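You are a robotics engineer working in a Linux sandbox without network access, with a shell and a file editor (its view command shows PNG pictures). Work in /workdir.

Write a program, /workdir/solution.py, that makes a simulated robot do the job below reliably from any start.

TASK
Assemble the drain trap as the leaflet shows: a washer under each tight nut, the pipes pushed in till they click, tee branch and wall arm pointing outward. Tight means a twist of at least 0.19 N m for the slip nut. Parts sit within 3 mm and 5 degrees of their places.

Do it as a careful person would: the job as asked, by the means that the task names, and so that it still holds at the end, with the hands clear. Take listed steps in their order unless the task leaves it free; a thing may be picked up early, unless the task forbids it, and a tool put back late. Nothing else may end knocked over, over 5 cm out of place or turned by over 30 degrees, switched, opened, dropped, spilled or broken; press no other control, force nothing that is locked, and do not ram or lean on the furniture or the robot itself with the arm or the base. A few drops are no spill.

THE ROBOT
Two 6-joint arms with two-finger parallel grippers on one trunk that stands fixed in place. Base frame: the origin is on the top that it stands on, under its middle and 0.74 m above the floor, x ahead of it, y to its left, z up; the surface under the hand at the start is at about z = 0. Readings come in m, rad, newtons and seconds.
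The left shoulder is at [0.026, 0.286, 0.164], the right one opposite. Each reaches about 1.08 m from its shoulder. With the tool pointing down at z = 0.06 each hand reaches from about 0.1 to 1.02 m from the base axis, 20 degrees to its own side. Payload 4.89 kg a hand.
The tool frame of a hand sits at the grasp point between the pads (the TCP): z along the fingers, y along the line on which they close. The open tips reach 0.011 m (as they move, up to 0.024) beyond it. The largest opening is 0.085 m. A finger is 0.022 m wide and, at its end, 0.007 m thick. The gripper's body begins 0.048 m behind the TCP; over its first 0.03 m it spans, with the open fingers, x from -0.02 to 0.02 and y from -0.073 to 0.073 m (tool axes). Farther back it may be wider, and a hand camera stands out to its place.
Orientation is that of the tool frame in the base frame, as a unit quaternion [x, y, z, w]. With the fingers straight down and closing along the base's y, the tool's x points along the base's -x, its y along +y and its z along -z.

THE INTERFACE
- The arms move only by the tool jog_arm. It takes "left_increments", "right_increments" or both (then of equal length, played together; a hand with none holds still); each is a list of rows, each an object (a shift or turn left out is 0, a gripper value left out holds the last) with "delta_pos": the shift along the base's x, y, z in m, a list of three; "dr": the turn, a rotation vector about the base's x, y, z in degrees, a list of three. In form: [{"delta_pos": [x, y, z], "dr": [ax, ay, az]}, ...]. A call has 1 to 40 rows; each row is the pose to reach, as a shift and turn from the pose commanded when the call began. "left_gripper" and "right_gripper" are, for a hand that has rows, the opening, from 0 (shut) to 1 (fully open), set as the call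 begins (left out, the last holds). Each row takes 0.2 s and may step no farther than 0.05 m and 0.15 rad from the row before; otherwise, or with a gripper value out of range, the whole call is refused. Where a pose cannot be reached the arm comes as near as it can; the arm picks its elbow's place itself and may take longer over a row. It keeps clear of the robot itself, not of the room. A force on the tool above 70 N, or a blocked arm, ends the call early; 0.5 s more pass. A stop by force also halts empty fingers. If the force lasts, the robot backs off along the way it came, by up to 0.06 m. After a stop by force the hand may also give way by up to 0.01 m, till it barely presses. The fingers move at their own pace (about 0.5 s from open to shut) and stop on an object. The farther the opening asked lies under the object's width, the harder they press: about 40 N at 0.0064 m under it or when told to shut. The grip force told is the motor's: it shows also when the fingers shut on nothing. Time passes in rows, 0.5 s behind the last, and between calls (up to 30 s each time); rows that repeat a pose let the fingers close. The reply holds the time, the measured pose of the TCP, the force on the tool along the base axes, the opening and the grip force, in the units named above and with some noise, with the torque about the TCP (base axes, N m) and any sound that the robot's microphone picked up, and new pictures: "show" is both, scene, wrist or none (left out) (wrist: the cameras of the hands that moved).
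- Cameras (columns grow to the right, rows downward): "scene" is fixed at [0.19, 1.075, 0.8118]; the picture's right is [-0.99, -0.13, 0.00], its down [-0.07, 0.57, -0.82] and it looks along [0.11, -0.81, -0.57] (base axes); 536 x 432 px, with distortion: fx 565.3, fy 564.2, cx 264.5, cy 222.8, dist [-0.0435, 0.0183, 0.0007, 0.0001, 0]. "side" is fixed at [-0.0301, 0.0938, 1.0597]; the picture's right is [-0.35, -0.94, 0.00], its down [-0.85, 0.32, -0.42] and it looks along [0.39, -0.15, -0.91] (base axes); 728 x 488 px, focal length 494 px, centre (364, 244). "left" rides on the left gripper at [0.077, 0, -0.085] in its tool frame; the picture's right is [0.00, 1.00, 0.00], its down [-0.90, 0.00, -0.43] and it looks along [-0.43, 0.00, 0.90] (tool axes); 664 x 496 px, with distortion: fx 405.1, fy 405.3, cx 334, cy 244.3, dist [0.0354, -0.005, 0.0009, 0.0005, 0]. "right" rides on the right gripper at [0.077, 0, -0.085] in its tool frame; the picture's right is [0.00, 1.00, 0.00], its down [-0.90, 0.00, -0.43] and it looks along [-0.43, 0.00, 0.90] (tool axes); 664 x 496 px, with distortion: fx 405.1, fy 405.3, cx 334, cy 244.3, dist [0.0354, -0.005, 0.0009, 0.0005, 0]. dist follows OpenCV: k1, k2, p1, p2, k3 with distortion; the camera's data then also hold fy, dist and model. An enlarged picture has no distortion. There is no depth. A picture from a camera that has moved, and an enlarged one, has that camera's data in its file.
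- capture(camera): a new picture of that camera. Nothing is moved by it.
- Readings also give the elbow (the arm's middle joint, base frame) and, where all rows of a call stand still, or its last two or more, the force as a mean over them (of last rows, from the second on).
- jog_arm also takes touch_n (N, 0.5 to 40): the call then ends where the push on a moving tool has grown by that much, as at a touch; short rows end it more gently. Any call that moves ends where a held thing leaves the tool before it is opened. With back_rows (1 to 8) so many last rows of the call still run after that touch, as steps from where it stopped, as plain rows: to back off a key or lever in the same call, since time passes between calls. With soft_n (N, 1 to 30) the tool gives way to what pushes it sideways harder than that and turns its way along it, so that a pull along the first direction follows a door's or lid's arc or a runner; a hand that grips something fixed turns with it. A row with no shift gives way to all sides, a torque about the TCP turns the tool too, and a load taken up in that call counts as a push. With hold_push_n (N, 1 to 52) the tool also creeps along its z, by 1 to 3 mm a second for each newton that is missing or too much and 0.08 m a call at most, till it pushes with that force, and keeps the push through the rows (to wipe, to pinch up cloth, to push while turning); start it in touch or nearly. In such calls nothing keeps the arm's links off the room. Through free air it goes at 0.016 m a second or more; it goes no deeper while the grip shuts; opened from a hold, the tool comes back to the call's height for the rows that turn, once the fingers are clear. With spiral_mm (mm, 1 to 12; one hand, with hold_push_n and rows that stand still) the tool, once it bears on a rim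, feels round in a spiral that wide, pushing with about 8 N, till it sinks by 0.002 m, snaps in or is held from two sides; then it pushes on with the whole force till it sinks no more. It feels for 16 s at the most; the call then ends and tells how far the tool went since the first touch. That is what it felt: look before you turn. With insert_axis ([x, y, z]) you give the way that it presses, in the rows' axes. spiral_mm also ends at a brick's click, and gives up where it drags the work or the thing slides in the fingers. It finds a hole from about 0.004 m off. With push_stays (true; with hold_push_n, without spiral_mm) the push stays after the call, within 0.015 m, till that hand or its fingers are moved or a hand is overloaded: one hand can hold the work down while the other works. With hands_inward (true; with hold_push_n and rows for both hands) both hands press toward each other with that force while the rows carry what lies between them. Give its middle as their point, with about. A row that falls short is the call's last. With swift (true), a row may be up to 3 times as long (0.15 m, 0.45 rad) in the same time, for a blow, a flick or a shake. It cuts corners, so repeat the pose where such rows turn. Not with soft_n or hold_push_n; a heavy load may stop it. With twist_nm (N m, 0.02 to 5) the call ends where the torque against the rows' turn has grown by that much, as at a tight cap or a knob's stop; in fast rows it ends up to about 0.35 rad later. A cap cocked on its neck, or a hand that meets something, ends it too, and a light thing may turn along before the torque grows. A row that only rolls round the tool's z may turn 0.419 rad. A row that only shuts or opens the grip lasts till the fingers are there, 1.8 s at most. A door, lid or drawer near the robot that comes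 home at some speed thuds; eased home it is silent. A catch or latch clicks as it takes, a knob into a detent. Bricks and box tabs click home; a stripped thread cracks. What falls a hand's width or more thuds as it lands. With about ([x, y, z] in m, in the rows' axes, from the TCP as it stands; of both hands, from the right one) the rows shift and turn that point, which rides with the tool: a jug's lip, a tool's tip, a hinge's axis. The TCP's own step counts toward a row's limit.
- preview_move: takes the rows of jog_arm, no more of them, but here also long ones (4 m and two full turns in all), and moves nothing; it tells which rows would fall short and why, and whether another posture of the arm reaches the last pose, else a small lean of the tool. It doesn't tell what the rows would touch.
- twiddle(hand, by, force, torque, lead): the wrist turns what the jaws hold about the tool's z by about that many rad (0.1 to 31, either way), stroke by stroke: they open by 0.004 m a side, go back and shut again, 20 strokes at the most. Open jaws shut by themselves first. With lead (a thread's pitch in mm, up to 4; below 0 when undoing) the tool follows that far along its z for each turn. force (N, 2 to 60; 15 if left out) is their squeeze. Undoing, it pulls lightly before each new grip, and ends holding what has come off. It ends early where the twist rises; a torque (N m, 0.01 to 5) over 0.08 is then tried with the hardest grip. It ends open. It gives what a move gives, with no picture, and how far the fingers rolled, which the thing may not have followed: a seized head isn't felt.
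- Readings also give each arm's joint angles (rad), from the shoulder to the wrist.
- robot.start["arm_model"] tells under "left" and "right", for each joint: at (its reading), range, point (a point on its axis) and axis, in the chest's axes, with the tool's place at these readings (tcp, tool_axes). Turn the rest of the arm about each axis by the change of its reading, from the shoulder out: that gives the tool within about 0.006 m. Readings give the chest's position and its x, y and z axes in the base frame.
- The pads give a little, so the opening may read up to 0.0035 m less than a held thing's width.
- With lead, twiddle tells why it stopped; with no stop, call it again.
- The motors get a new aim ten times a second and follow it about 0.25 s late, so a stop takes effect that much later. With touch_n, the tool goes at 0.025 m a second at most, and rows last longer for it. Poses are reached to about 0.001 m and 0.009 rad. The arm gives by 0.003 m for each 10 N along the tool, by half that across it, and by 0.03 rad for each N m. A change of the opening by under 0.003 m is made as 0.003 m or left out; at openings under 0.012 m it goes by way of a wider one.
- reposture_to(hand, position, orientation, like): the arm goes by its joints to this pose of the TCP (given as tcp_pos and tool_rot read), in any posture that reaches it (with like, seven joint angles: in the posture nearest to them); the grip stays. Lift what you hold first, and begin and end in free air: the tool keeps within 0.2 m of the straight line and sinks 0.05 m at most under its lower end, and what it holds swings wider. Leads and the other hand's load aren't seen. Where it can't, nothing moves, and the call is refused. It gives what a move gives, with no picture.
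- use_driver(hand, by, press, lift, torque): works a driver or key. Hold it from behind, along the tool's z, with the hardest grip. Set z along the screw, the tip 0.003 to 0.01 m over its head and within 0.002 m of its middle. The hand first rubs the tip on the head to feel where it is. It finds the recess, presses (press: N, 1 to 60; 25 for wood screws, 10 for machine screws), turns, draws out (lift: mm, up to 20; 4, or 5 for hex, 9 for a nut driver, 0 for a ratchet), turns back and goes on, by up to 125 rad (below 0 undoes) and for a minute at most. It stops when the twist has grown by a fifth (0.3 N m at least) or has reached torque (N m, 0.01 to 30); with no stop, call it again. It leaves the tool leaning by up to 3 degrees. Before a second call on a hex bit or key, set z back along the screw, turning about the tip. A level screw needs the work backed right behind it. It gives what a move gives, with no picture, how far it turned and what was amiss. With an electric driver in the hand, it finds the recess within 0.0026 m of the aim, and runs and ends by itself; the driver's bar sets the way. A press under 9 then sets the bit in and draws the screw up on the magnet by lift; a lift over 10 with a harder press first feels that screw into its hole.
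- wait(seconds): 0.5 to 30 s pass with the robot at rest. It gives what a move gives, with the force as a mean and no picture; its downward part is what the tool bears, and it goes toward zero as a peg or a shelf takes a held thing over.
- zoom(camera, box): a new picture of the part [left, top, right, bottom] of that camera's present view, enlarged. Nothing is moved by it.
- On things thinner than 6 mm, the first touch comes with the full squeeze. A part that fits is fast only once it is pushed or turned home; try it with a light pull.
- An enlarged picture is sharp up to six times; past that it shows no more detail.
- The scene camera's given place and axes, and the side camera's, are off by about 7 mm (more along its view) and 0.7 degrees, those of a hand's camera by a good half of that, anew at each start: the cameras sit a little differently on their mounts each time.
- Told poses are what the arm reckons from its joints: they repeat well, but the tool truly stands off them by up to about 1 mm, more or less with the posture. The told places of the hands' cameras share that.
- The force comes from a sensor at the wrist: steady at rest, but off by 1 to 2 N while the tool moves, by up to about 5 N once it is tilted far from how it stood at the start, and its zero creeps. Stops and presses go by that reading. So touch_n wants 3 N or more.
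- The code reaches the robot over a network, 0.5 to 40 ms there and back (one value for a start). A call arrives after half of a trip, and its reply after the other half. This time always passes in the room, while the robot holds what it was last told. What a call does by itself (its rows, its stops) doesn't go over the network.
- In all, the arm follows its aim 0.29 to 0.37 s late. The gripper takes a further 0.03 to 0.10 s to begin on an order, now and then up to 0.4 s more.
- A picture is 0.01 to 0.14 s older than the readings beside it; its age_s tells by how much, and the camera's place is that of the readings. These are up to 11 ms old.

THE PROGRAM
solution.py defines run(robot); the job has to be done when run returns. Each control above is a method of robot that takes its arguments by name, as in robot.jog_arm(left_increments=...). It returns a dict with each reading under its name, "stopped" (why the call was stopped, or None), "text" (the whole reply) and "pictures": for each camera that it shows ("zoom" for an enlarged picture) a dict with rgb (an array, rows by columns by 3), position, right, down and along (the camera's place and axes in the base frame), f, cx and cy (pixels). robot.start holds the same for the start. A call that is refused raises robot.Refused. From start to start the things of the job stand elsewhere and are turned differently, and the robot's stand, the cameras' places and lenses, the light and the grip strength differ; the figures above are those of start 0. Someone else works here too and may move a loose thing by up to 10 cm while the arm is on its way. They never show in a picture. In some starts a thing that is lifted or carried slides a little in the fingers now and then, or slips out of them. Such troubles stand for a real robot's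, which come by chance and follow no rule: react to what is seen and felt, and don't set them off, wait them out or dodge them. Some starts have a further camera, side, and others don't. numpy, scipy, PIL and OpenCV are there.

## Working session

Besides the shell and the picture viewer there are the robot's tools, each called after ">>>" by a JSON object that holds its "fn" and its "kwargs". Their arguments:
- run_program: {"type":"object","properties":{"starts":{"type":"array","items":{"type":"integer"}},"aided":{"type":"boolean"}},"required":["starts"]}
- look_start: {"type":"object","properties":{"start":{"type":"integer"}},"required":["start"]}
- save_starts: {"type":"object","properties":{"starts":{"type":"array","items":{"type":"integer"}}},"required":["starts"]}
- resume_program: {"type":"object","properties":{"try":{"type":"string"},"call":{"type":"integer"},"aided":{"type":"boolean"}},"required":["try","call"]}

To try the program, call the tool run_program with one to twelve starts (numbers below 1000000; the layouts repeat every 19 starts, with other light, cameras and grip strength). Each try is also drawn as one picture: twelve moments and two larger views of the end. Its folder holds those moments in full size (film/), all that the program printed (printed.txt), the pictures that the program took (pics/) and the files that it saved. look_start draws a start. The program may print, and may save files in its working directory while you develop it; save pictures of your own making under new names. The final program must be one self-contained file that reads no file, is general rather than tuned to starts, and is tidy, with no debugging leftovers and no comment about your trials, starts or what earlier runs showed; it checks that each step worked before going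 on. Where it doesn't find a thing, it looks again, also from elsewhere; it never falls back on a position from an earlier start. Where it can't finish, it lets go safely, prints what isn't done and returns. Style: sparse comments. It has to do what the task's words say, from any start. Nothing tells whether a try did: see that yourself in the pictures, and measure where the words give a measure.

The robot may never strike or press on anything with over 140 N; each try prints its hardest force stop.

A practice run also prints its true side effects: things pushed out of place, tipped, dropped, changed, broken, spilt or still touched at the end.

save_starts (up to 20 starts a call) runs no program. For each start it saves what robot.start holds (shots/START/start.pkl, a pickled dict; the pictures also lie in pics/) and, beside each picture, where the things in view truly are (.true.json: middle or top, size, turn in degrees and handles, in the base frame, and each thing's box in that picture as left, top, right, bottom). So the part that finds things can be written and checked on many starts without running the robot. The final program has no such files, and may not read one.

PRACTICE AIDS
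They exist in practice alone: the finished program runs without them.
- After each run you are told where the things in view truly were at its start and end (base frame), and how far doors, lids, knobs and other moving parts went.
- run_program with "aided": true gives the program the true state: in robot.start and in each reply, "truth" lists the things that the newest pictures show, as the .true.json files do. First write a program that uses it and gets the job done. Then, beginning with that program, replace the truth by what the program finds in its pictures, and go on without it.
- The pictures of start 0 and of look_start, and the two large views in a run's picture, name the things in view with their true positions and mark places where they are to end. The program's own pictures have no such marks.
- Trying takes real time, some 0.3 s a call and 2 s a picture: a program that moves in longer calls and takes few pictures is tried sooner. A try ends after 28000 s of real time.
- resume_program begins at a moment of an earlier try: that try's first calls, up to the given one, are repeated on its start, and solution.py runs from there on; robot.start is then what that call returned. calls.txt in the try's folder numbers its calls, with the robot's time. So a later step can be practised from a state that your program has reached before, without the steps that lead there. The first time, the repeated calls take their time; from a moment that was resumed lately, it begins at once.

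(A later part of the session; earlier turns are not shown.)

```bash
cd /workdir && cat -n src/d_shapes.py; cat -n src/e_find.py
```

```text
     1	
     2	
     3	SEATED, FREE, FALLEN = range(3)
     4	
     5	
     6	def socket(shape, x=0, n=60):
     7	    at = vec(x, 0, 0)
     8	    shape.rim(25.05, 0, origin=at, n=n).rim(22.8, 0, origin=at, n=n).rim(19.45, -2.7, LIGHTER, origin=at, n=n)
     9	    return shape.bulk(22.8, 25, at, at - 3 * UP).bulk(0, 25, at - 3.3 * UP, at - 23.5 * UP)
    10	
    11	
    12	def washer(state, z=0):
    13	    at, shape = z * UP, Shape()
    14	    shape.rim(22.1, 0, -REDDER, -1, at).rim(19.47, -0.5, REDDER, 1, at).rim(19.72, -9, REDDER, -1, at)
    15	    return shape.rim(22.15, -6.3 if state == SEATED else -9, -REDDER, 1, at).bulk(19.6, 22.0, at, at - 9 * UP)
    16	
    17	
    18	def nut(state, z=0):
    19	    at, shape = z * UP, Shape()
    20	    shape.rim(20.85, 0, origin=at).rim(27.75, -0.3, origin=at)
    21	    if state == FALLEN:
    22	        shape.rim(19.7, -2.3).rim(26.2, -20).rim(28.6, -20).flanks(np.linspace((0, 0, -2), (0, 0, -18), 8), 28.3)
    23	    else:
    24	        shape.rim(19.8, -1, origin=at).rim(28.5, -20, outline=1, origin=at, n=30)
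    25	    return shape.bulk(20.3, 27.5, at, at - 3 * UP).bulk(25.8, 27.8, at - UP, at - 20 * UP)
    26	
    27	
    28	def spigot(shape, top, bottom, state):
    29	    """The plain lower end of a pipe, part of which a holder or a socket hides."""
    30	    if state == SEATED:
    31	        return shape.pipe(19.1, (0, 0, top), (0, 0, bottom + 36), 12)
    32	    shape.pipe(19.1, (0, 0, top), (0, 0, bottom), 12 if state == FREE else int((top - bottom) / 2.5))
    33	    if state == FALLEN:
    34	        shape.rim(16.8, bottom, LIGHTER, n=30)
    35	    return shape.rim(19.0, bottom, outline=1, n=80 if state == FREE else 40)
    36	
    37	
    38	def tee(state):
    39	    at, x = vec(0, 0, -46.5), vec(1, 0, 0)
    40	    if state == FALLEN:
    41	        shape = socket(Shape(), n=40).flanks(np.linspace((0, 0, -1), (0, 0, -23), 10), 24.7)
    42	        shape.pipe(22.55, (0, 0, -23.7), (0, 0, -66.5), 18)
    43	    else:
    44	        shape = socket(Shape()).rim(25, -23.7, outline=1, n=30).pipe(22.55, (0, 0, -23.7), (0, 0, -66.5), 8)
    45	    n = 36 if state == FALLEN else 60
    46	    shape.rim(22.55, -66.5, outline=1, n=30).pipe(21.5, at + 32 * x, at + 52 * x).bulk(0, 19, at, at + 32 * x)
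    47	    return spigot(shape.rim(21.5, 32, origin=at, axis=x, n=n).rim(21.5, 52, origin=at, axis=x, n=n), -66.5, -110, state)
    48	
    49	
    50	def wall_arm(state):
    51	    a = np.radians(np.linspace(0, 90, 21))[:, None]
    52	    bend = 35 * np.hstack([1 - np.cos(a), 0 * a, np.sin(a) - 1])
    53	    shape = Shape().flanks(bend, 19.1).pipe(19.1, (35, 0, 0), (135, 0, 0), 8 if state == FREE else 30)
    54	    if state != FREE:
    55	        shape.rim(19.1, 135, axis=vec(1, 0, 0))
    56	    for i in range(0, 20, 4):
    57	        shape.bulk(0, 19, bend[i], bend[i + 4])
    58	    return spigot(shape, -35, -90, state)
    59	
    60	
    61	def tailpiece(state):
    62	    shape = Shape().rim(22.55, 0).rim(*((22.55, -3) if state == FALLEN else (16.9, 0)))
    63	    return spigot(shape.bulk(0, 22.5, (0, 0, 0), (0, 0, -3)), -3, -85, state)
    64	
    65	
    66	def board(shape):
    67	    for out, along, half, wide in ((vec(1, 0, 0), vec(0, 1, 0), 95, 75), (vec(0, 1, 0), vec(1, 0, 0), 75, 95)):
    68	        for sign in (1, -1):
    69	            for z, outline in ((-100, -1), (-118, 1)):
    70	                middle = sign * half * out + z * UP
    71	                shape.line(middle - 0.9 * wide * along, middle + 0.9 * wide * along, sign * out, -WARMER, outline)
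    72	    for x in (-46, 46):
    73	        shape.bulk(0, 24, (x, 0, -23), (x, 0, -70))
    74	    return shape.bulk(0, 34, (-46, 0, -70), (46, 0, -70))
    75	
    76	
    77	SOCKET = socket(Shape())
    78	SEALED = washer(SEATED, 6.3).rim(25.05, 0).bulk(0, 25, (0, 0, -3.3), (0, 0, -23.5))
    79	NUTTED = nut(SEATED, 9)
    80	BOARD = board(Shape())
    81	BARE_TRAP = socket(socket(Shape(), -46), 46)
    82	TRAY_FLOOR, TRAY_RIM, BOARD_TOP, HOLDER_TOP, TRAP_TOP, NUT_TIGHT = 0.004, 0.012, 0.018, 0.034, 0.118, 0.009
    83	ALL_ROUND = [(offset, 0) for offset in range(0, 360, 15)]
    84	
    85	
    86	class Kind:
    87	    """A kind of part, in mm. Its frame has z up its axis and x along its branch; length runs from there to its lower end.
    88	    It meets mouth on its socket, sinks in by travel and rests at that height over it. Slices (x, z, radius) enclose it.
    89	    Taken from the top or from the side, it has a width, the fingers reach down it by a bite, and the hand may be turned
    90	    round it by certain offsets, each at a cost. A pipe has straight stretches (x, z, slope, width) to be lifted by."""
    91	
    92	    def __init__(self, name, count, draw, length, mouth, travel, rest, slices, top, side, pitches, stretches=()):
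    93	        self.name, self.count, self.mouth = name, count, mouth
    94	        self.top, self.side, self.pitches, self.stretches = top, side, pitches, stretches
    95	        self.length, self.travel, self.rest, self.width = np.array([length, travel, rest, top[0]]) * MM
    96	        self.opening = self.width + 0.014
    97	        self.slices = np.array(slices) * MM
    98	        self.is_pipe, self.keyed = length > 50, self.slices[:, 0].any()
    99	        self.seated, self.free, self.fallen = shapes = [draw(state) for state in (SEATED, FREE, FALLEN)]
   100	        self.shape = self.seated if self.is_pipe else self.free
   101	        for shape in shapes:
   102	            shape.kind = self
   103	
   104	
   105	WASHER = Kind('washer', 3, washer, 9, SOCKET, 3, 6.2, [(0, 0, 22.5), (0, -9, 22.5)],
   106	              top=(44.2, 5.8, ALL_ROUND), side=(44.2, 13, ALL_ROUND), pitches=(0, 8, 16, 24, 32, -8, -16))
   107	NUT = Kind('slip nut', 3, nut, 20, SEALED, 11, 15, [(0, 0, 29), (0, -20, 29)],
   108	           top=(56, 14, ALL_ROUND), side=(56, 19, ALL_ROUND), pitches=(0, 8, 16, 24, 32, 40, -8, -16))
   109	TEE = Kind('tee', 1, tee, 110, NUTTED, 33, 86,
   110	           [(0, 0, 25), (0, -22, 25), (0, -44, 23), (0, -66, 23), (0, -88, 19), (0, -110, 19), (37, -47, 23)],
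   111	           top=(48.5, 22, [(180 + s * a, cost) for s in (1, -1) for a, cost in ((45, 0), (75, 0.5), (105, 1.5), (135, 3))]),
   112	           side=(48.5, 22, ALL_ROUND), pitches=(0, 8, 16, 24),
   113	           stretches=[(0, -13, 0, 50), (0, -46, 0, 45.1), (0, -84, 0, 38.1), (0, -97, 0, 38.1), (42, -46.5, 90, 43)])
   114	WALL_ARM = Kind('wall arm', 1, wall_arm, 90, NUTTED, 33, 66,
   115	                [(0, -35, 19), (0, -62, 19), (0, -90, 19), (10, -8, 22)] + [(x, 0, 20) for x in range(30, 126, 19)],
   116	                top=(38.1, 38, [(0, 0), (180, 30)]),
   117	                side=(38.1, 60, [(s * a, abs(a - 90) / 10) for s in (1, -1) for a in (80, 90, 100, 110)]), pitches=(0, 8, -8),
   118	                stretches=[(0, -77, 0, 38.1), (0, -48, 0, 38.1), (10, -10, 45, 38.1)] + [(x, 0, 90, 38.1) for x in (48, 73, 98, 122)])
   119	TAILPIECE = Kind('tailpiece', 1, tailpiece, 85, NUTTED, 33, 61, [(0, 0, 23), (0, -28, 19), (0, -56, 19), (0, -85, 19)],
   120	                 top=(45, 16, ALL_ROUND), side=(38.1, 48, ALL_ROUND), pitches=(0, 8, 16, 24, 32),
   121	                 stretches=[(0, z, 0, 38.1) for z in (-22, -47, -72)])
   122	KINDS = (WASHER, NUT, WALL_ARM, TEE, TAILPIECE)
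     1	
     2	
     3	class Plan:
     4	    """A picture redrawn as seen from above, true to scale at height z."""
     5	
     6	    def __init__(self, pic, z, cell=1.0 * MM, margin=0.0):
     7	        self.cell = cell
     8	        xs, ys = np.arange(BENCH_X[0] - margin, BENCH_X[1] + margin, cell), np.arange(*BENCH_Y, cell)
     9	        self.places = np.stack([*np.meshgrid(xs, ys, indexing='ij'), np.full((len(xs), len(ys)), z)], -1)
    10	        uv = np.array([pic.project(row) for row in self.places], np.float32)
    11	        self.seen = pic.inside(uv)
    12	        image = channels(pic)
    13	        if cell * pic.scale(pic.p + (pic.p[2] - z) * pic.R[:, 2]) > 1.5:
    14	            image = cv2.GaussianBlur(image, (0, 0), 0.5 * cell * pic.f[0] / (pic.p[2] - z))
    15	        self.image = sample(image, uv)
    16	
    17	    def peaks(self, score, floor, count, apart):
    18	        score, found = np.where(self.seen, score, -1.0), []
    19	        while len(found) < count and score.max() > floor:
    20	            i, j = np.unravel_index(score.argmax(), score.shape)
    21	            found.append((float(score[i, j]), self.places[i, j], (i, j)))
    22	            k = int(apart / self.cell)
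    23	            score[max(i - k, 0):i + k + 1, max(j - k, 0):j + k + 1] = -1.0
    24	        return found
    25	
    26	    def offsets(self, reach):
    27	        k = int(reach / self.cell)
    28	        return np.mgrid[-k:k + 1, -k:k + 1] * self.cell
    29	
    30	    def mean_over(self, image, weights):
    31	        return cv2.filter2D(image.astype(np.float32), -1, weights.astype(np.float32), borderType=cv2.BORDER_CONSTANT)
    32	
    33	    def grain(self, weights=(1, 1, 1)):
    34	        return grain(self.image * weights) * self.seen
    35	
    36	    def agreement(self, across, pattern):
    37	        return self.mean_over(across.real, pattern.real) + self.mean_over(across.imag, pattern.imag)
    38	
    39	    def rings(self, radii):
    40	        """How well edges run round each place at these radii."""
    41	        x, y = self.offsets(max(radii) + 3 * MM)
    42	        band = sum(np.exp(-0.5 * ((np.hypot(x, y) - r) / (0.8 * MM)) ** 2) for r in radii)
    43	        return self.agreement(self.grain(), band / band.sum() * np.exp(2j * np.arctan2(y, x)))
    44	
    45	    def oblongs(self, image, length, width, margin, least=False):
    46	        """For each place, the best contrast of an oblong there with its two flanks, and that oblong's heading."""
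    47	        x, y = self.offsets(np.hypot(length, width) / 2 + 1.5 * margin)
    48	        scores, yaws = [], np.arange(0, 180, 5.0)
    49	        for yaw in yaws:
    50	            c, s = heading(yaw)[:2]
    51	            u, v = np.abs(x * c + y * s) - length / 2, y * c - x * s
    52	            if least:
    53	                bands = [(u < 0) & (np.abs(sign * v - width / 2 - d * margin / 2) < margin / 2) for sign in (1, -1) for d in (-1, 1)]
    54	                a, b, c, d = (self.mean_over(image, band / band.sum()) for band in bands)
    55	                scores.append(np.minimum(a - b, c - d))
    56	            else:
    57	                edge = np.maximum(u, np.abs(v) - width / 2)
    58	                inner, outer = (edge < 0) & (edge > -margin), (edge > 0) & (edge < margin)
    59	                scores.append(self.mean_over(image, inner / inner.sum() - outer / outer.sum()))
    60	        return np.max(scores, 0), yaws[np.argmax(scores, 0)]
    61	
    62	
    63	def tint(pic):
    64	    """The colour of grey things in this picture."""
    65	    image = channels(pic)[::4, ::4].reshape(-1, 3)
    66	    return np.median(image[image[:, 0] > np.median(image[:, 0])], 0)
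    67	
    68	
    69	def guess_board(pic):
    70	    plan = Plan(pic, BOARD_TOP, 3 * MM)
    71	    wood = np.clip((plan.image - tint(pic)) @ WARMER / 0.3, 0, 1) * plan.seen
    72	    score, yaw = plan.oblongs(wood, 0.19, 0.15, 0.015)
    73	    return [Thing(BOARD, vec(*p[:2], TRAP_TOP), rz(yaw[at])) for _, p, at in plan.peaks(score, 0.3, 2, 0.1)]
    74	
    75	
    76	def guess_parts(pic, kind):
    77	    z = TRAY_FLOOR + kind.length
    78	    if kind is WALL_ARM:
    79	        plan = Plan(pic, z, 2 * MM)
    80	        score, yaw = plan.oblongs(plan.image @ vec(1, 1, 0), 0.12, 0.038, 0.01, least=True)
    81	        return [(p - 0.06 * heading(a), a) for _, p, at in plan.peaks(score, 0.1, 2, 0.04) for a in (yaw[at], yaw[at] + 180)]
    82	    plan = Plan(pic, z)
    83	    if kind is WASHER:
    84	        r = np.hypot(*plan.offsets(0.032))
    85	        ring, beside = np.abs(r - 0.021) < 0.0025, np.abs(np.abs(r - 0.021) - 0.008) < 0.002
    86	        found = plan.peaks(plan.mean_over(plan.image[..., 1], ring / ring.sum() - beside / beside.sum()), 0.12, 5, 0.03)
    87	    else:
    88	        radii = {NUT: (0.02, 0.0278), TEE: (0.0195, 0.025), TAILPIECE: (0.017, 0.0225)}[kind]
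    89	        found = plan.peaks(plan.rings(radii), 0.33, 6, 0.02)
    90	    return [(p, 0.0) for _, p, _ in found]
    91	
    92	
    93	def best_heading(pic, thing):
    94	    def score(yaw):
    95	        return Sight(pic, Thing(thing.shape, thing.p, rz(yaw))).scores(np.zeros((1, 3)), 1.5 * MM)[0]
    96	    return max(np.arange(0, 360, 6.0), key=score)
    97	
    98	
    99	def rough_parts(pic, kind):
   100	    """Things in the picture that may be parts of this kind."""
   101	    for p, yaw in guess_parts(pic, kind):
   102	        part = Thing(kind.shape, p, rz(yaw))
   103	        if kind is WALL_ARM:
   104	            part = locate([pic], part, span=(30, 6, 0), turn=(0, 0, 4), axes=part.R)
   105	        part = locate([pic], part, span=(5, 5, 3), turn=(0, 0, 4 * (kind is WALL_ARM)))
   106	        if kind is TEE and part.share > 0.25:
   107	            part = locate([pic], Thing(kind.shape, part.p, rz(best_heading(pic, part))), span=(2, 2, 2), turn=(0, 0, 6))
   108	        if part.share > 0.28:
   109	            yield part
   110	
   111	
   112	def novelties(pic, before, kind, known):
   113	    """Places on the bench where something of this kind's colour shows, other than in an earlier picture or the known things."""
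   114	    plan, earlier = (Plan(view, 0.02, 2.5 * MM, 0.1) for view in (pic, before))
   115	    change, colour = plan.image - earlier.image, plan.image - tint(pic)
   116	    counts = pic.shows(plan.places) & before.shows(plan.places)
   117	    if not counts.any():
   118	        return []
   119	    change -= np.median(change[counts], 0)
   120	    if kind is WASHER:
   121	        change = np.clip(np.minimum(change[..., 1], colour[..., 1]) / 0.25 - 0.5, 0, 1) * (colour[..., 1] > colour[..., 2])
   122	    else:
   123	        change = np.clip(np.linalg.norm(change, axis=-1) / 0.1 - 0.3, 0, 1) * (np.linalg.norm(colour[..., 1:], axis=-1) < 0.17)
   124	        change *= colour[..., 0] > -0.45 if kind.is_pipe else np.abs(colour[..., 0] + 0.55) < 0.7
   125	    for middle in (middle for thing in known if kind is not WASHER for middle in thing.slices()[0]):
   126	        counts &= ~in_line(pic.p, middle, plan.places, 0.032)
   127	    score = gaussian_filter(change * counts, max(0.4 * kind.fallen.size, 0.019) / plan.cell)
   128	    score *= score >= cv2.dilate(score, np.ones((5, 5)))
   129	    return [p for _, p, _ in plan.peaks(score, 0.012 if kind is WASHER else 0.12, 4, kind.fallen.size)]
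   130	
   131	
   132	def lying_at(kind, eye, place, columns):
   133	    """A fallen part that shows at this place on the bench: lying there, or, if it is a ring, on something in front of it."""
   134	    def at(z):
   135	        return place + np.multiply.outer((z - place[2]) / (eye[2] - place[2]), eye - place)
   136	
   137	    floors = [2 * TRAY_FLOOR]
   138	    for top in sorted(columns[np.linalg.norm(at(columns[:, 3])[:, :2] - columns[:, :2], axis=1) < columns[:, 2] + 0.01, 3]):
   139	        floors += [top] * int(top > floors[-1] + 0.025 and not kind.is_pipe)
   140	    part = Thing(kind.fallen, np.zeros(3), ry(90) @ rz(90) if kind.is_pipe else np.eye(3))
   141	    return [Thing(kind.fallen, at(floor + part.middle[2] - part.bottom) - part.middle, part.R) for floor in floors]
   142	
   143	
   144	def rivals(pic, part, reach):
   145	    """The ways in which a part may lie that is seen within reach of there."""
   146	    if part.kind.is_pipe and part.shape is not part.kind.fallen:
   147	        return [part.turned(part.R @ rz(yaw) @ ry(tilt)) for yaw in (-8, 0, 8) for tilt in (0, 6)]
   148	    axes, step = frame_of(pic.p - part.middle), part.shape.size / 12 / MM
   149	    guesses = sweep(pic, Thing(part.kind.fallen, part.p, part.R), reach)
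   150	    return [locate([pic], guess, (), (step, step, 30), (10, 10, 8), axes) for guess in guesses]
   151	
   152	
   153	def tilts(ring):
   154	    """The ring turned every way about its middle."""
   155	    return [ring.turned(rz(yaw) @ ry(tilt)) for tilt in range(0, 181 if ring.kind is NUT else 91, 15)
   156	            for yaw in np.linspace(0, 360, int(27 * np.sin(np.radians(tilt))) + 1, endpoint=False)]
   157	
   158	
   159	def roughness(pic, points, part):
   160	    """How much the picture shows, other than the part, at these points."""
   161	    points = points[pic.shows(points) & ~part.hides(pic.p, points)]
   162	    if len(points) < 20:
   163	        return 0.1
   164	    steps = np.array([(1, 0, 0), (-1, 0, 0), (0, 1, 0), (0, -1, 0)]) * MM
   165	    a, b, c, d = sample(channels(pic), pic.project(points + steps[:, None]))
   166	    return float(np.mean(np.clip(np.linalg.norm(np.hstack([a - b, c - d]), axis=1) / 0.15 - 0.3, 0, 1)))
   167	
   168	
   169	def in_line(eye, a, b, within=0.025):
   170	    """Whether b lies before or behind a as seen from the eye."""
   171	    return np.linalg.norm(np.cross(a - eye, b - eye), axis=-1) < within * np.linalg.norm(b - eye, axis=-1)
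```

```bash
cd /workdir && cat -n src/f_scene.py; cat -n src/g_eyes.py
```

```text
     1	
     2	
     3	HAND_BODY = [(0, 0, -90, 38), (0, 0, -125, 42), (0, 0, -160, 45), (0, 0, -200, 45), (0, 0, -242, 55), (77, 0, -97, 28), (50, 0, -118, 25)]
     4	
     5	
     6	def hand_balls(opening):
     7	    """The hand as balls (x, y, z, radius) in the tool frame."""
     8	    tip, y = tip_reach(opening) / MM, opening / 2 / MM
     9	    balls = list(HAND_BODY)
    10	    for s in (1, -1):
    11	        balls += [(x, s * (y + 4), tip - z, 4.5) for x in (-7, 0, 7) for z in (4.5, 13)]
    12	        balls += [(0, s * (y + 11), tip - 29, 12), (0, s * (y + 15), tip - 55, 16), (0, s * (46 + 0.24 * y), -66, 19)]
    13	    return np.array(balls) * MM
    14	
    15	
    16	def fingertips(pose, opening):
    17	    return pose.world([(0, sign * (opening / 2 + 4 * MM), tip_reach(opening)) for sign in (1, -1)])
    18	
    19	
    20	def base_gap(pose):
    21	    """How much room the hand has to spare beside the other arm's base."""
    22	    balls = np.array([(0, 0, -20, 149), (0, 0, -100, 142), (0, 0, -180, 145), (0, 0, -242, 118),
    23	                      (77, 0, -111, 101), (0, 70, -50, 120), (0, -70, -50, 120)]) * MM
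    24	    d = pose.world(balls[:, :3]) - OTHER_BASE
    25	    return np.min(np.hypot(np.hypot(d[:, 0], d[:, 1]), np.maximum(d[:, 2], 0)) - balls[:, 3])
    26	
    27	
    28	def clutter_height(x):
    29	    """Beyond the work, the bench holds other people's things."""
    30	    return np.clip((x - 0.37) * 1.6, 0, 0.28)
    31	
    32	
    33	class Scene:
    34	    """What stands on the bench and what the hand holds, and the ways that keep the hand clear of it."""
    35	
    36	    def __init__(self, arm):
    37	        self.arm = arm
    38	        self.trap = None
    39	        self.loose, self.fitted, self.homes = [], [], []
    40	        self.held = None
    41	        self.balked = []
    42	
    43	    def assembly(self):
    44	        return [part.on(self.trap) for part in self.fitted]
    45	
    46	    def listed(self, kind):
    47	        return [part for part in self.loose + self.assembly() if part.kind is kind]
    48	
    49	    @contextmanager
    50	    def supposing(self, part):
    51	        """The scene as it would be with an empty hand and this part in it."""
    52	        held, self.held = self.held, None
    53	        self.loose.append(part)
    54	        try:
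    55	            yield
    56	        finally:
    57	            self.loose.remove(part)
    58	            self.held = held
    59	
    60	    def part_at(self, seat, kind):
    61	        return next((part for part in self.fitted if part.kind is kind and np.linalg.norm(part.p - seat.p - kind.rest * UP) < 0.02), None)
    62	
    63	    def columns(self, but=None):
    64	        """Everything in the way as upright columns (x, y, radius, top, bottom), except for what stands at one place."""
    65	        if not self.trap:
    66	            return np.zeros((1, 5))
    67	        low = np.array([(x, 0, 0.037, 0.062, 0) for x in (-0.025, 0, 0.025)]
    68	                       + [(x, y, 0.028, BOARD_TOP, 0) for x in np.linspace(-0.07, 0.07, 5) for y in (-0.05, 0, 0.05)])
    69	        low[:, :2] = self.trap.p[:2] + low[:, :2] @ self.trap.R[:2, :2].T
    70	        groups = [(p, [(*p[:2], 0.026, TRAP_TOP, 0)]) for p in self.trap.world([[-0.046, 0, 0], [0.046, 0, 0]])]
    71	        for home in self.homes:
    72	            cup, wedge = (*home.p[:2], 0.024, HOLDER_TOP, 0), (*home.world([0.108, 0, 0])[:2], 0.02, home.p[2] - 0.015, 0)
    73	            if home.kind.is_pipe and not (self.held and but is not None and flat(home.p - but) < 0.012):
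    74	                low = np.vstack([low, cup, wedge] if home.kind is WALL_ARM else [low, cup])
    75	        for part in self.loose + self.assembly():
    76	            middles, radii, rises = part.slices()
    77	            bottoms = (middles[:, 2] - rises) * (part.kind.slices[:, 0] > 0)
    78	            groups.append((part.p, np.column_stack([middles[:, :2], radii, middles[:, 2] + rises, bottoms])))
    79	        return np.vstack([low] + [rows for p, rows in groups if but is None or flat(p - but) > 0.012])
    80	
    81	    def bodies(self, pose, opening):
    82	        """The hand and its load as rounded discs: middles, radii of the discs, roundings."""
    83	        balls = hand_balls(opening)
    84	        rows = np.column_stack([pose.world(balls[:, :3]), np.zeros(len(balls)), balls[:, 3]])
    85	        if self.held:
    86	            middles, radii, rises = self.held.on(pose).slices()
    87	            rows = np.vstack([rows, np.column_stack([middles, radii - rises, rises])])
    88	        return rows[:, :3], rows[:, 3], rows[:, 4]
    89	
    90	    def cost(self, pose, opening, columns, room=12 * MM, under=False):
    91	        """How awkward a pose is among these columns, or also under them; infinite where it is out of reach or touches."""
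    92	        posture = Posture(self.arm, pose)
    93	        wrist, end, elbow, roll, stretch = posture.wrist, posture.end, posture.elbow, posture.roll, posture.stretch
    94	        if abs(roll) > MAX_ROLL or not 0.15 < stretch < 0.805:
    95	            return np.inf
    96	        p, disc, round_ = self.bodies(pose, opening)
    97	        p, disc, round_ = np.vstack([posture.forearm(), p]), np.append(np.zeros(9), disc), np.append(np.full(9, 0.06), round_)
    98	        columns = np.vstack([columns, MAST])
    99	        beside = np.linalg.norm(p[:, None, :2] - columns[:, :2], axis=2) - columns[:, 2] - disc[:, None]
   100	        above = np.maximum(p[:, 2:] - columns[:, 3], under * (columns[:, 4] - p[:, 2:]))
   101	        gap = (np.hypot(np.maximum(beside, 0), np.maximum(above, 0)) - round_[:, None]).min()
   102	        gap = min(gap, np.min((p[:, 2] - round_)[:9 + len(HAND_BODY)]) - TRAY_RIM)
   103	        if gap < 1.5 * MM:
   104	            return np.inf
   105	        clutter = np.max(clutter_height(p[:, 0] + disc + 0.7 * round_) - (p[:, 2] - round_))
   106	        shelf = max(min(joint[0] + 0.06 - SHELF_X, joint[2] + 0.06 - SHELF_Z) for joint in (wrist, end, elbow))
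   107	        excess = np.array([(room - gap) / (0.4 * room), clutter / 0.015, shelf / 0.01, (0.005 - base_gap(pose)) / 0.003,
   108	                           (abs(roll) - 130) / 30, (0.18 - stretch) / 0.02, (stretch - 0.76) / 0.02])
   109	        ends = np.vstack([wrist, fingertips(pose, opening)])
   110	        balked = sum(12 * np.exp(-np.sum((ends - at) ** 2, 1).min() / 0.017 ** 2) for at in self.balked)
   111	        return np.sum(np.maximum(excess, 0) ** 2) + balked + self.crowding(pose)
   112	
   113	    def crowding(self, pose):
   114	        """How awkwardly near the held part comes to the arm's own shoulder, which the robot does not see to."""
   115	        if not self.held:
   116	            return 0.0
   117	        middles, radii, _ = self.held.on(pose).slices()
   118	        gap = np.min(np.linalg.norm(middles - Posture(self.arm, pose).upper_arm()[:, None], axis=2) - radii) - 0.07
   119	        return max((0.02 - gap) / 0.005, 0) ** 2
   120	
   121	    def safe_height(self, pose, opening, margin=0.022):
   122	        p, disc, round_ = self.bodies(pose, opening)
   123	        columns = self.columns()
   124	        near = np.linalg.norm(p[:, None, :2] - columns[:, :2], axis=2) < columns[:, 2] + (disc + round_ + margin)[:, None]
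   125	        floor = np.maximum(np.max(near * columns[:, 3], 1), TRAP_TOP) + margin
   126	        floor = np.maximum(floor, clutter_height(p[:, 0] + disc + round_))
   127	        return pose.p[2] + np.max(floor - (p[:, 2] - round_))
   128	
   129	    def lifted(self, pose):
   130	        return pose.at(max(pose.p[2], self.safe_height(pose, self.arm.width)))
   131	
   132	    def climb(self):
   133	        """Lifts the hand over everything, on a slant where the robot's own body is in the way."""
   134	        arm, start, columns = self.arm, self.arm.aim, self.columns()
   135	
   136	        def awkwardness(top):
   137	            costs = [min(self.cost(start.toward(top, t), arm.width, columns), 500) for t in np.linspace(0.1, 1, 8)]
   138	            return np.mean(costs) + 20 * flat(top.p - start.p) + start.turn_to(top)
   139	
   140	        top = self.lifted(start)
   141	        if any(self.crowding(start.toward(top, t)) for t in np.linspace(0, 1, 6)) or not arm.can(top):
   142	            tops = [self.lifted(Pose(start.p + out * heading(yaw), start.yaw, share * start.lean))
   143	                    for out in (0.03, 0.08, 0.15) for yaw in range(-90, 91, 30) for share in (1, 0.5)]
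   144	            top = next((top for top in sorted(tops, key=awkwardness) if arm.can(top)), top)
   145	        arm.go(top, step=0.02)
   146	
   147	    def routes(self, goal):
   148	        """Ways up, across and down to the goal, the best first."""
   149	        start, ways = self.arm.aim, []
   150	        ts = np.linspace(0, 1, int(np.clip(max(flat(goal.p - start.p) / 0.03, start.turn_to(goal) / 0.25) + 2, 2, 24)))
   151	        for bow in (0.0, 0.07, 0.13):
   152	            way = [start.toward(goal, t).moved(vec(bow * np.sin(np.pi * t), 0, 0)) for t in ts]
   153	            z = np.array([self.lifted(pose).p[2] for pose in way])
   154	            z = np.maximum.reduce([z, np.append(z[1:], 0), np.append(0, z[:-1])])
   155	            z = np.minimum(np.maximum.accumulate(z), np.maximum.accumulate(z[::-1])[::-1])
   156	            ways.append([pose.at(height) for pose, height in zip(way, z)] + [goal])
   157	        return sorted(ways, key=lambda way: int(max(map(self.crowding, way))))
   158	
   159	    def reach(self, options, opening=None):
   160	        """Takes (cost, poses) options, goes to the first pose of the best one whose poses can all be reached, and returns it."""
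   161	        options = [option for option in options if option[0] < np.inf]
   162	        costs = np.array([option[0] for option in options])
   163	        wrists = np.array([Posture(self.arm, option[1][-1]).wrist for option in options])
   164	        for _ in range(min(len(options), 30)):
   165	            i = int(costs.argmin())
   166	            poses = options[i][1]
   167	            for way in self.routes(poses[0]):
   168	                if self.arm.can(*way, *poses[1:]):
   169	                    self.arm.go(*way, opening=opening)
   170	                    return options[i]
   171	            note('  no', show(poses[-1]), 'cost %.1f' % costs[i], self.arm.why[:150].replace('\n', ' '))  #DEV
   172	            costs += 2 * np.exp(-np.sum((wrists - wrists[i]) ** 2, 1) / 0.03 ** 2)
   173	            costs[i] = np.inf
   174	        raise Trouble('the place is out of reach')
   175	
   176	    def look(self, target, distance, pitch=25, yaws=None, spread=0.3):
   177	        """Brings the hand's camera to bear on the target, from the first of the yaws if it can."""
   178	        arm, columns, options = self.arm, self.columns(), []
   179	        yaws = arm.aim.yaw + np.array([0, -30, 30, -60, 60, -100, 100, -140, 140, -180, 180]) if yaws is None else yaws
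   180	        for i, yaw in enumerate(yaws):
   181	            for change in (0, -10, 10, -25):
   182	                poses = [looking_at(target, yaw, distance + more, pitch + change) for more in np.arange(0, 0.25, 0.02)]
   183	                for pose in [pose for pose in poses if self.safe_height(pose, arm.width) <= pose.p[2]][:1]:
   184	                    farther = np.linalg.norm(pose.p - poses[0].p)
   185	                    options.append((spread * i + abs(change) / 10 + farther / 0.06 + self.cost(pose, arm.width, columns), [pose]))
   186	        self.reach([option for option in options if option[0] < 25])
     1	
     2	
     3	class Eyes:
     4	    """Finds the trap and the parts with the working hand's camera."""
     5	
     6	    def __init__(self, scene):
     7	        self.scene, self.arm = scene, scene.arm
     8	        self.before = {}
     9	
    10	    def survey(self, places=(0.25, 0.0, -0.27), yaws=(-170, 0)):
    11	        """Pictures of the bench, one after the other, each with the name of its view."""
    12	        for yaw in yaws:
    13	            for y in places:
    14	                try:
    15	                    self.scene.look(vec(0.24 if yaw else 0.29, y, 0), 0.4, 15, yaw + np.array([0, -20, 20, 45]), 1.0)
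    16	                except Trouble:
    17	                    continue
    18	                yield (yaw, y), self.arm.picture()
    19	            places = places[::-1]
    20	
    21	    def find_board(self):
    22	        for _, pic in self.survey((-0.03, 0.2, -0.25), (0, -170)):
    23	            for board in guess_board(pic):
    24	                board = locate([pic], board, self.scene.assembly(), span=(8, 8, 0), turn=(0, 0, 4))
    25	                note(' board found', show(board))  #DEV
    26	                if board.share > 0.3:
    27	                    return board
    28	        raise Trouble('the trap is not to be seen')
    29	
    30	    def calibrate(self):
    31	        """Works out how the camera sits on the hand, and where the trap is, from views of its sockets."""
    32	        trap, seen = self.scene.trap, []
    33	        for yaw, distance, pitch in ((0, 0.22, 25), (90, 0.19, 0), (-30, 0.3, 20), (-90, 0.19, 5), (-130, 0.26, -10), (-190, 0.2, 15)):
    34	            try:
    35	                self.scene.look(trap.p, distance, pitch, yaw + np.array([0, -20, 20, -40]))
    36	            except Trouble:
    37	                continue
    38	            pic = self.arm.zoom(trap.p, 0.085)
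    39	            found = locate([pic], Thing(BARE_TRAP, trap.p, trap.R), span=(18, 18, 6), turn=(0, 0, 3))
    40	            note(' cal', show(self.arm.pose), show(found))  #DEV
    41	            if found.share > 0.45:
    42	                seen.append((pic, (found.p - pic.p) @ pic.R, wrap(found.yaw - trap.yaw)))
    43	        if len(seen) < 4:
    44	            raise Trouble('the sockets are not to be seen')
    45	        spread = np.array([0.004, 0.004, 0.005, 0.007, 0.007, 0.007, 0.02, 0.02, 0.001, 3.0])
    46	
    47	        def model(x):
    48	            x = x * spread
    49	            for pic, _, _ in seen:
    50	                pic.correct(x[:6])
    51	            return [(pic, Thing(BARE_TRAP, trap.p + x[6:9], rz(trap.yaw + x[9])), ()) for pic, _, _ in seen]
    52	
    53	        def misses(x):
    54	            return np.concatenate([x] + [np.append(((thing.p - pic.p) @ pic.R - at) / vec(0.4, 0.4, 1.5) / MM, x[9] * spread[9] - turn)
    55	                                         for (pic, thing, _), (_, at, turn) in zip(model(x), seen)])
    56	
    57	        fit = Fit(model, 10, x=least_squares(misses, np.zeros(10), loss='soft_l1').x)
    58	        note('calibrated', fit.x[:3] * spread[:3] * 1e3, np.degrees(fit.x[3:6] * spread[3:6]).round(2).tolist(), show(model(fit.x)[0][1]), 'share %.2f' % fit.share)  #DEV
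    59	        if fit.share < 0.45:
    60	            raise Trouble('the views of the sockets do not agree')
    61	        self.arm.mount[:] = fit.x[:6] * spread[:6]
    62	        self.scene.trap = model(fit.x)[0][1]
    63	
    64	    def label_on(self, side, turn):
    65	        """Whether a grey label covers the middle of this long side of the wooden board; None if the view does not tell."""
    66	        trap, arm = self.scene.trap, self.arm
    67	        face = trap.world([0, side * 0.075, -0.109])
    68	        try:
    69	            self.scene.look(face, 0.28, -8, wrap(trap.yaw - side * 90 + 55) - 55 + turn + np.array([0, -20, 20, -40, 40]))
    70	        except Trouble:
    71	            return None
    72	        pic, warmth = arm.zoom(face, 0.09), []
    73	        xs, zs = np.arange(-92, 93, 2.0), np.arange(-113, -104, 2.0)
    74	        for grid in ((xs, [60 * side, 68 * side], [-100]), (xs[abs(xs) > 79], [75 * side], zs), (xs[abs(xs) < 68], [75 * side], zs)):
    75	            points = trap.world(np.stack(np.meshgrid(*grid), -1).reshape(-1, 3) * MM)
    76	            clear = pic.shows(points)
    77	            if clear.sum() < 20:
    78	                return None
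    79	            warmth.append(np.median(sample(channels(pic), pic.project(points[clear])) @ WARMER))
    80	        top, ends, middle = warmth
    81	        note(' label', side, show(arm.pose), np.array(warmth) * 100)  #DEV
    82	        if abs(top - ends) < 0.1 and (ends - middle > 0.15 or abs(ends - middle) < 0.07):
    83	            return bool(ends - middle > 0.15)
    84	        return None
    85	
    86	    def orient_trap(self):
    87	        """Seen from the board's label, socket A is the left one."""
    88	        trap = self.scene.trap
    89	        far = 1 if trap.R[0, 1] > 0 else -1
    90	        for side, turn in ((far, 0), (-far, 0), (far, 30), (-far, -30)):
    91	            labelled = self.label_on(side, turn)
    92	            if labelled is not None:
    93	                self.scene.trap = Thing(BARE_TRAP, trap.p, rz(trap.yaw + 180 * (labelled == (side > 0))))
    94	                return
    95	        raise Trouble('the label of the board is not to be seen')
    96	
    97	    def list_parts(self):
    98	        """Looks the bench over for the parts as they are laid out. Each must show in two views, which tells its height."""
    99	        scene, seen = self.scene, []
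   100	        sockets = [scene.trap.world([x, 0, z]) for x in (-0.046, 0.046) for z in (-0.03, 0)]
   101	        for view, pic in self.survey():
   102	            self.before[view] = pic
   103	            for part in (part for kind in KINDS for part in rough_parts(pic, kind)):
   104	                if not any(in_line(pic.p, p, part.p) for p in sockets) and not any(
   105	                        other.kind is part.kind and other.share > 0.85 and flat(other.p - part.p) < 0.015 for other in seen):
   106	                    seen.append(self.measure(part, (3, 3, 3), (0, 0, 3 * part.kind.keyed)))
   107	                    note('     ?', part.kind.name, show(part), show(seen[-1]))  #DEV
   108	
   109	        def second_best(part):
   110	            return sorted([0, 0] + [locate([pic], part, span=(3, 3, 3)).share for pic in self.before.values()])[-2]
   111	
   112	        scene.loose = []
   113	        ranked = sorted(((part, second_best(part)) for part in seen if part.share > 0.55), key=lambda pair: -pair[0].share - pair[1])
   114	        for part, support in ranked:
   115	            if support > 0.3 and len(scene.listed(part.kind)) < part.kind.count and all(flat(other.p - part.p) > 0.04 for other in scene.loose):
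   116	                scene.loose.append(part)
   117	                note('  ', part.kind.name, show(part), '%.2f' % support)  #DEV
   118	        scene.homes = list(scene.loose)
   119	
   120	    def glance(self, guesses, reach):
   121	        """How a part would lie about there, by one enlarged picture; the distance to it stays uncertain."""
   122	        first = guesses[0]
   123	        pic = self.arm.zoom(first.middle, first.shape.size + reach)
   124	        parts = [part for guess in guesses for part in rivals(pic, guess, reach)]
   125	        part = likeliest([pic], [part.righted() for part in parts], (12, 12, 24), frame_of(pic.p - first.middle))
   126	        part.ray = pic.p - part.middle
   127	        part.share -= 0.2 * (part.bottom < -0.025)
   128	        note('  glance', part.kind.name, len(guesses), show(first), '->', show(part))  #DEV
   129	        return part
   130	
   131	    def examine(self, part):
   132	        """The whole pose of a part, from two close views."""
   133	        pics = []
   134	        for pitch, turns in ((25, (0, -30, 30, -60, 60, -100, 100, -140, 140)), (5, (-90, 90, -60, 60, -130, 130, 180, -180, 0))):
   135	            self.scene.look(part.middle, 0.17 + part.shape.size, pitch, self.arm.aim.yaw + np.array(turns))
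   136	            pics.append(self.arm.zoom(part.middle, part.shape.size + 0.03))
   137	        guesses, ray = (rivals(pics[0], part, 0.03), pics[0].p - part.middle) if part.kind.is_pipe else (tilts(part), part.ray)
   138	        part = likeliest(pics, guesses + [part], (3, 3, 21), frame_of(ray))
   139	        note('  examined', part.kind.name, show(part))  #DEV
   140	        return part
   141	
   142	    def sightings(self, kind, hint):
   143	        """Whatever may be an unlisted part of this kind: first where the hint has it, then all over the bench."""
   144	        scene, reach = self.scene, 0.045 if kind.is_pipe else 0.024
   145	        places = sorted((0.25, 0.0, -0.27), key=lambda y: abs(y - self.arm.aim.p[1]))
   146	        if hint:
   147	            with suppress(Trouble):
   148	                scene.look(hint.middle, 0.28, 15)
   149	                yield self.glance([hint], reach + 0.01)
   150	        for view, pic in self.survey(places):
   151	            known, parts = [part.middle for part in scene.listed(kind)], []
   152	            known += [vec(*home.p[:2], HOLDER_TOP) for home in scene.homes if home.kind.is_pipe and not kind.is_pipe]
   153	            news = novelties(pic, self.before.get(view, pic), kind, scene.assembly())
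   154	            for guesses in [lying_at(kind, pic.p, p, scene.columns()) for p in news] + [[part] for part in rough_parts(pic, kind)]:
   155	                if not any(in_line(pic.p, p, guesses[0].middle) for p in known):
   156	                    parts.append(self.glance(guesses, reach))
   157	                    known += [guesses[0].middle] * int(parts[-1].share > 0.6)
   158	            yield from sorted(parts, key=lambda part: -part.share)
   159	
   160	    def search(self, kind, hint=None):
   161	        """Lists anew a part that has slipped from the fingers or is not where it was."""
   162	        scene, found, tried = self.scene, [], []
   163	        for part in self.sightings(kind, hint):
   164	            if part.share < 0.45 or any(np.linalg.norm(part.middle - p) < 0.006 for p in tried):
   165	                continue
   166	            tried.append(part.middle)
   167	            with suppress(Trouble):
   168	                part = self.examine(part)
   169	                if part.bottom > -0.008 and all(np.linalg.norm(part.middle - other.middle) > 0.006 for other in scene.listed(kind)):
   170	                    found.append(part)
   171	            if found and found[-1].share > 0.56:
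   172	                break
   173	        scene.loose += sorted((part for part in found if part.share > 0.45), key=lambda part: part.share)[-1:]
   174	
   175	    def recheck_trap(self):
   176	        scene, arm = self.scene, self.arm
   177	        scene.look(scene.trap.p - 0.1 * UP, 0.36, 20)
   178	        in_the_way = scene.assembly() + ([scene.held.on(arm.pose)] if scene.held else [])
   179	        board = locate([arm.picture()], Thing(BOARD, scene.trap.p, scene.trap.R), in_the_way, span=(8, 8, 0), turn=(0, 0, 4))
   180	        note(' board', show(board))  #DEV
   181	        if board.share < 0.4:
   182	            board = self.find_board()
   183	            note(' board anew', show(board))  #DEV
   184	        turn = wrap(2 * (board.yaw - scene.trap.yaw)) / 2
   185	        if flat(board.p - scene.trap.p) > 2.5 * MM or abs(turn) > 1.2:
   186	            scene.trap = Thing(BARE_TRAP, vec(*board.p[:2], scene.trap.p[2]), rz(scene.trap.yaw + turn))
   187	
   188	    def measure(self, thing, span, turn=(0, 0, 0), axes=np.eye(3), others=()):
   189	        pic = self.arm.zoom(thing.middle, thing.shape.size + (max(span) + 3) * MM)
   190	        return locate([pic], thing, others, span, turn, axes)
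   191	
   192	    def measure_loose(self, part, span, turn):
   193	        """Measures a part that may have turned about its axis."""
   194	        found = self.measure(part, span, turn)
   195	        if not part.kind.keyed or found.share > 0.8:
   196	            return found
   197	        turned = [locate(found.pics, Thing(part.shape, part.p, part.R @ rz(a)), (), span, turn) for a in range(-36, 37, 8)]
   198	        return max([found] + [other for other in turned if other.share > found.share + 0.06], key=lambda other: other.share)
   199	
   200	    def measure_held(self, slack):
   201	        """Looks how the part sits between the fingers; slack (mm) is how far it may have slid."""
   202	        scene, pose = self.scene, self.arm.pose
   203	        guess, y = scene.held.on(pose), pose.R[:, 1]
   204	        axes = np.stack([unit(np.cross(y, UP)), y, unit(np.cross(np.cross(y, UP), y))], 1)
   205	        part = self.measure(guess, (slack, 1.5, slack), (0.7, slack, 3 * guess.kind.keyed), axes)
   206	        least = 0.45
   207	        if part.share < 0.6 and slack > 5:
   208	            pivot = pose.world([0, 0, 0.011])
   209	            swung = [Thing(guess.shape, pivot + R @ (guess.p - pivot), R @ guess.R @ rz(roll))
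   210	                     for R in (rot(y * np.radians(a)) for a in range(-90, 91, 9)) for roll in (0, -15, 15)[:1 + 2 * guess.kind.keyed]]
   211	            best = max((locate(part.pics, other, (), (10, 1.5, 10), (0.7, 6, 6), axes) for other in swung), key=lambda other: other.share)
   212	            if best.share > part.share + 0.12:
   213	                part, least = best, 0.6
   214	        note(' held', show(part), 'change', (part.within(pose).p - scene.held.p) * 1e3)  #DEV
   215	        if part.share > least:
   216	            scene.held = part.within(pose)
   217	        return part.share > least
```

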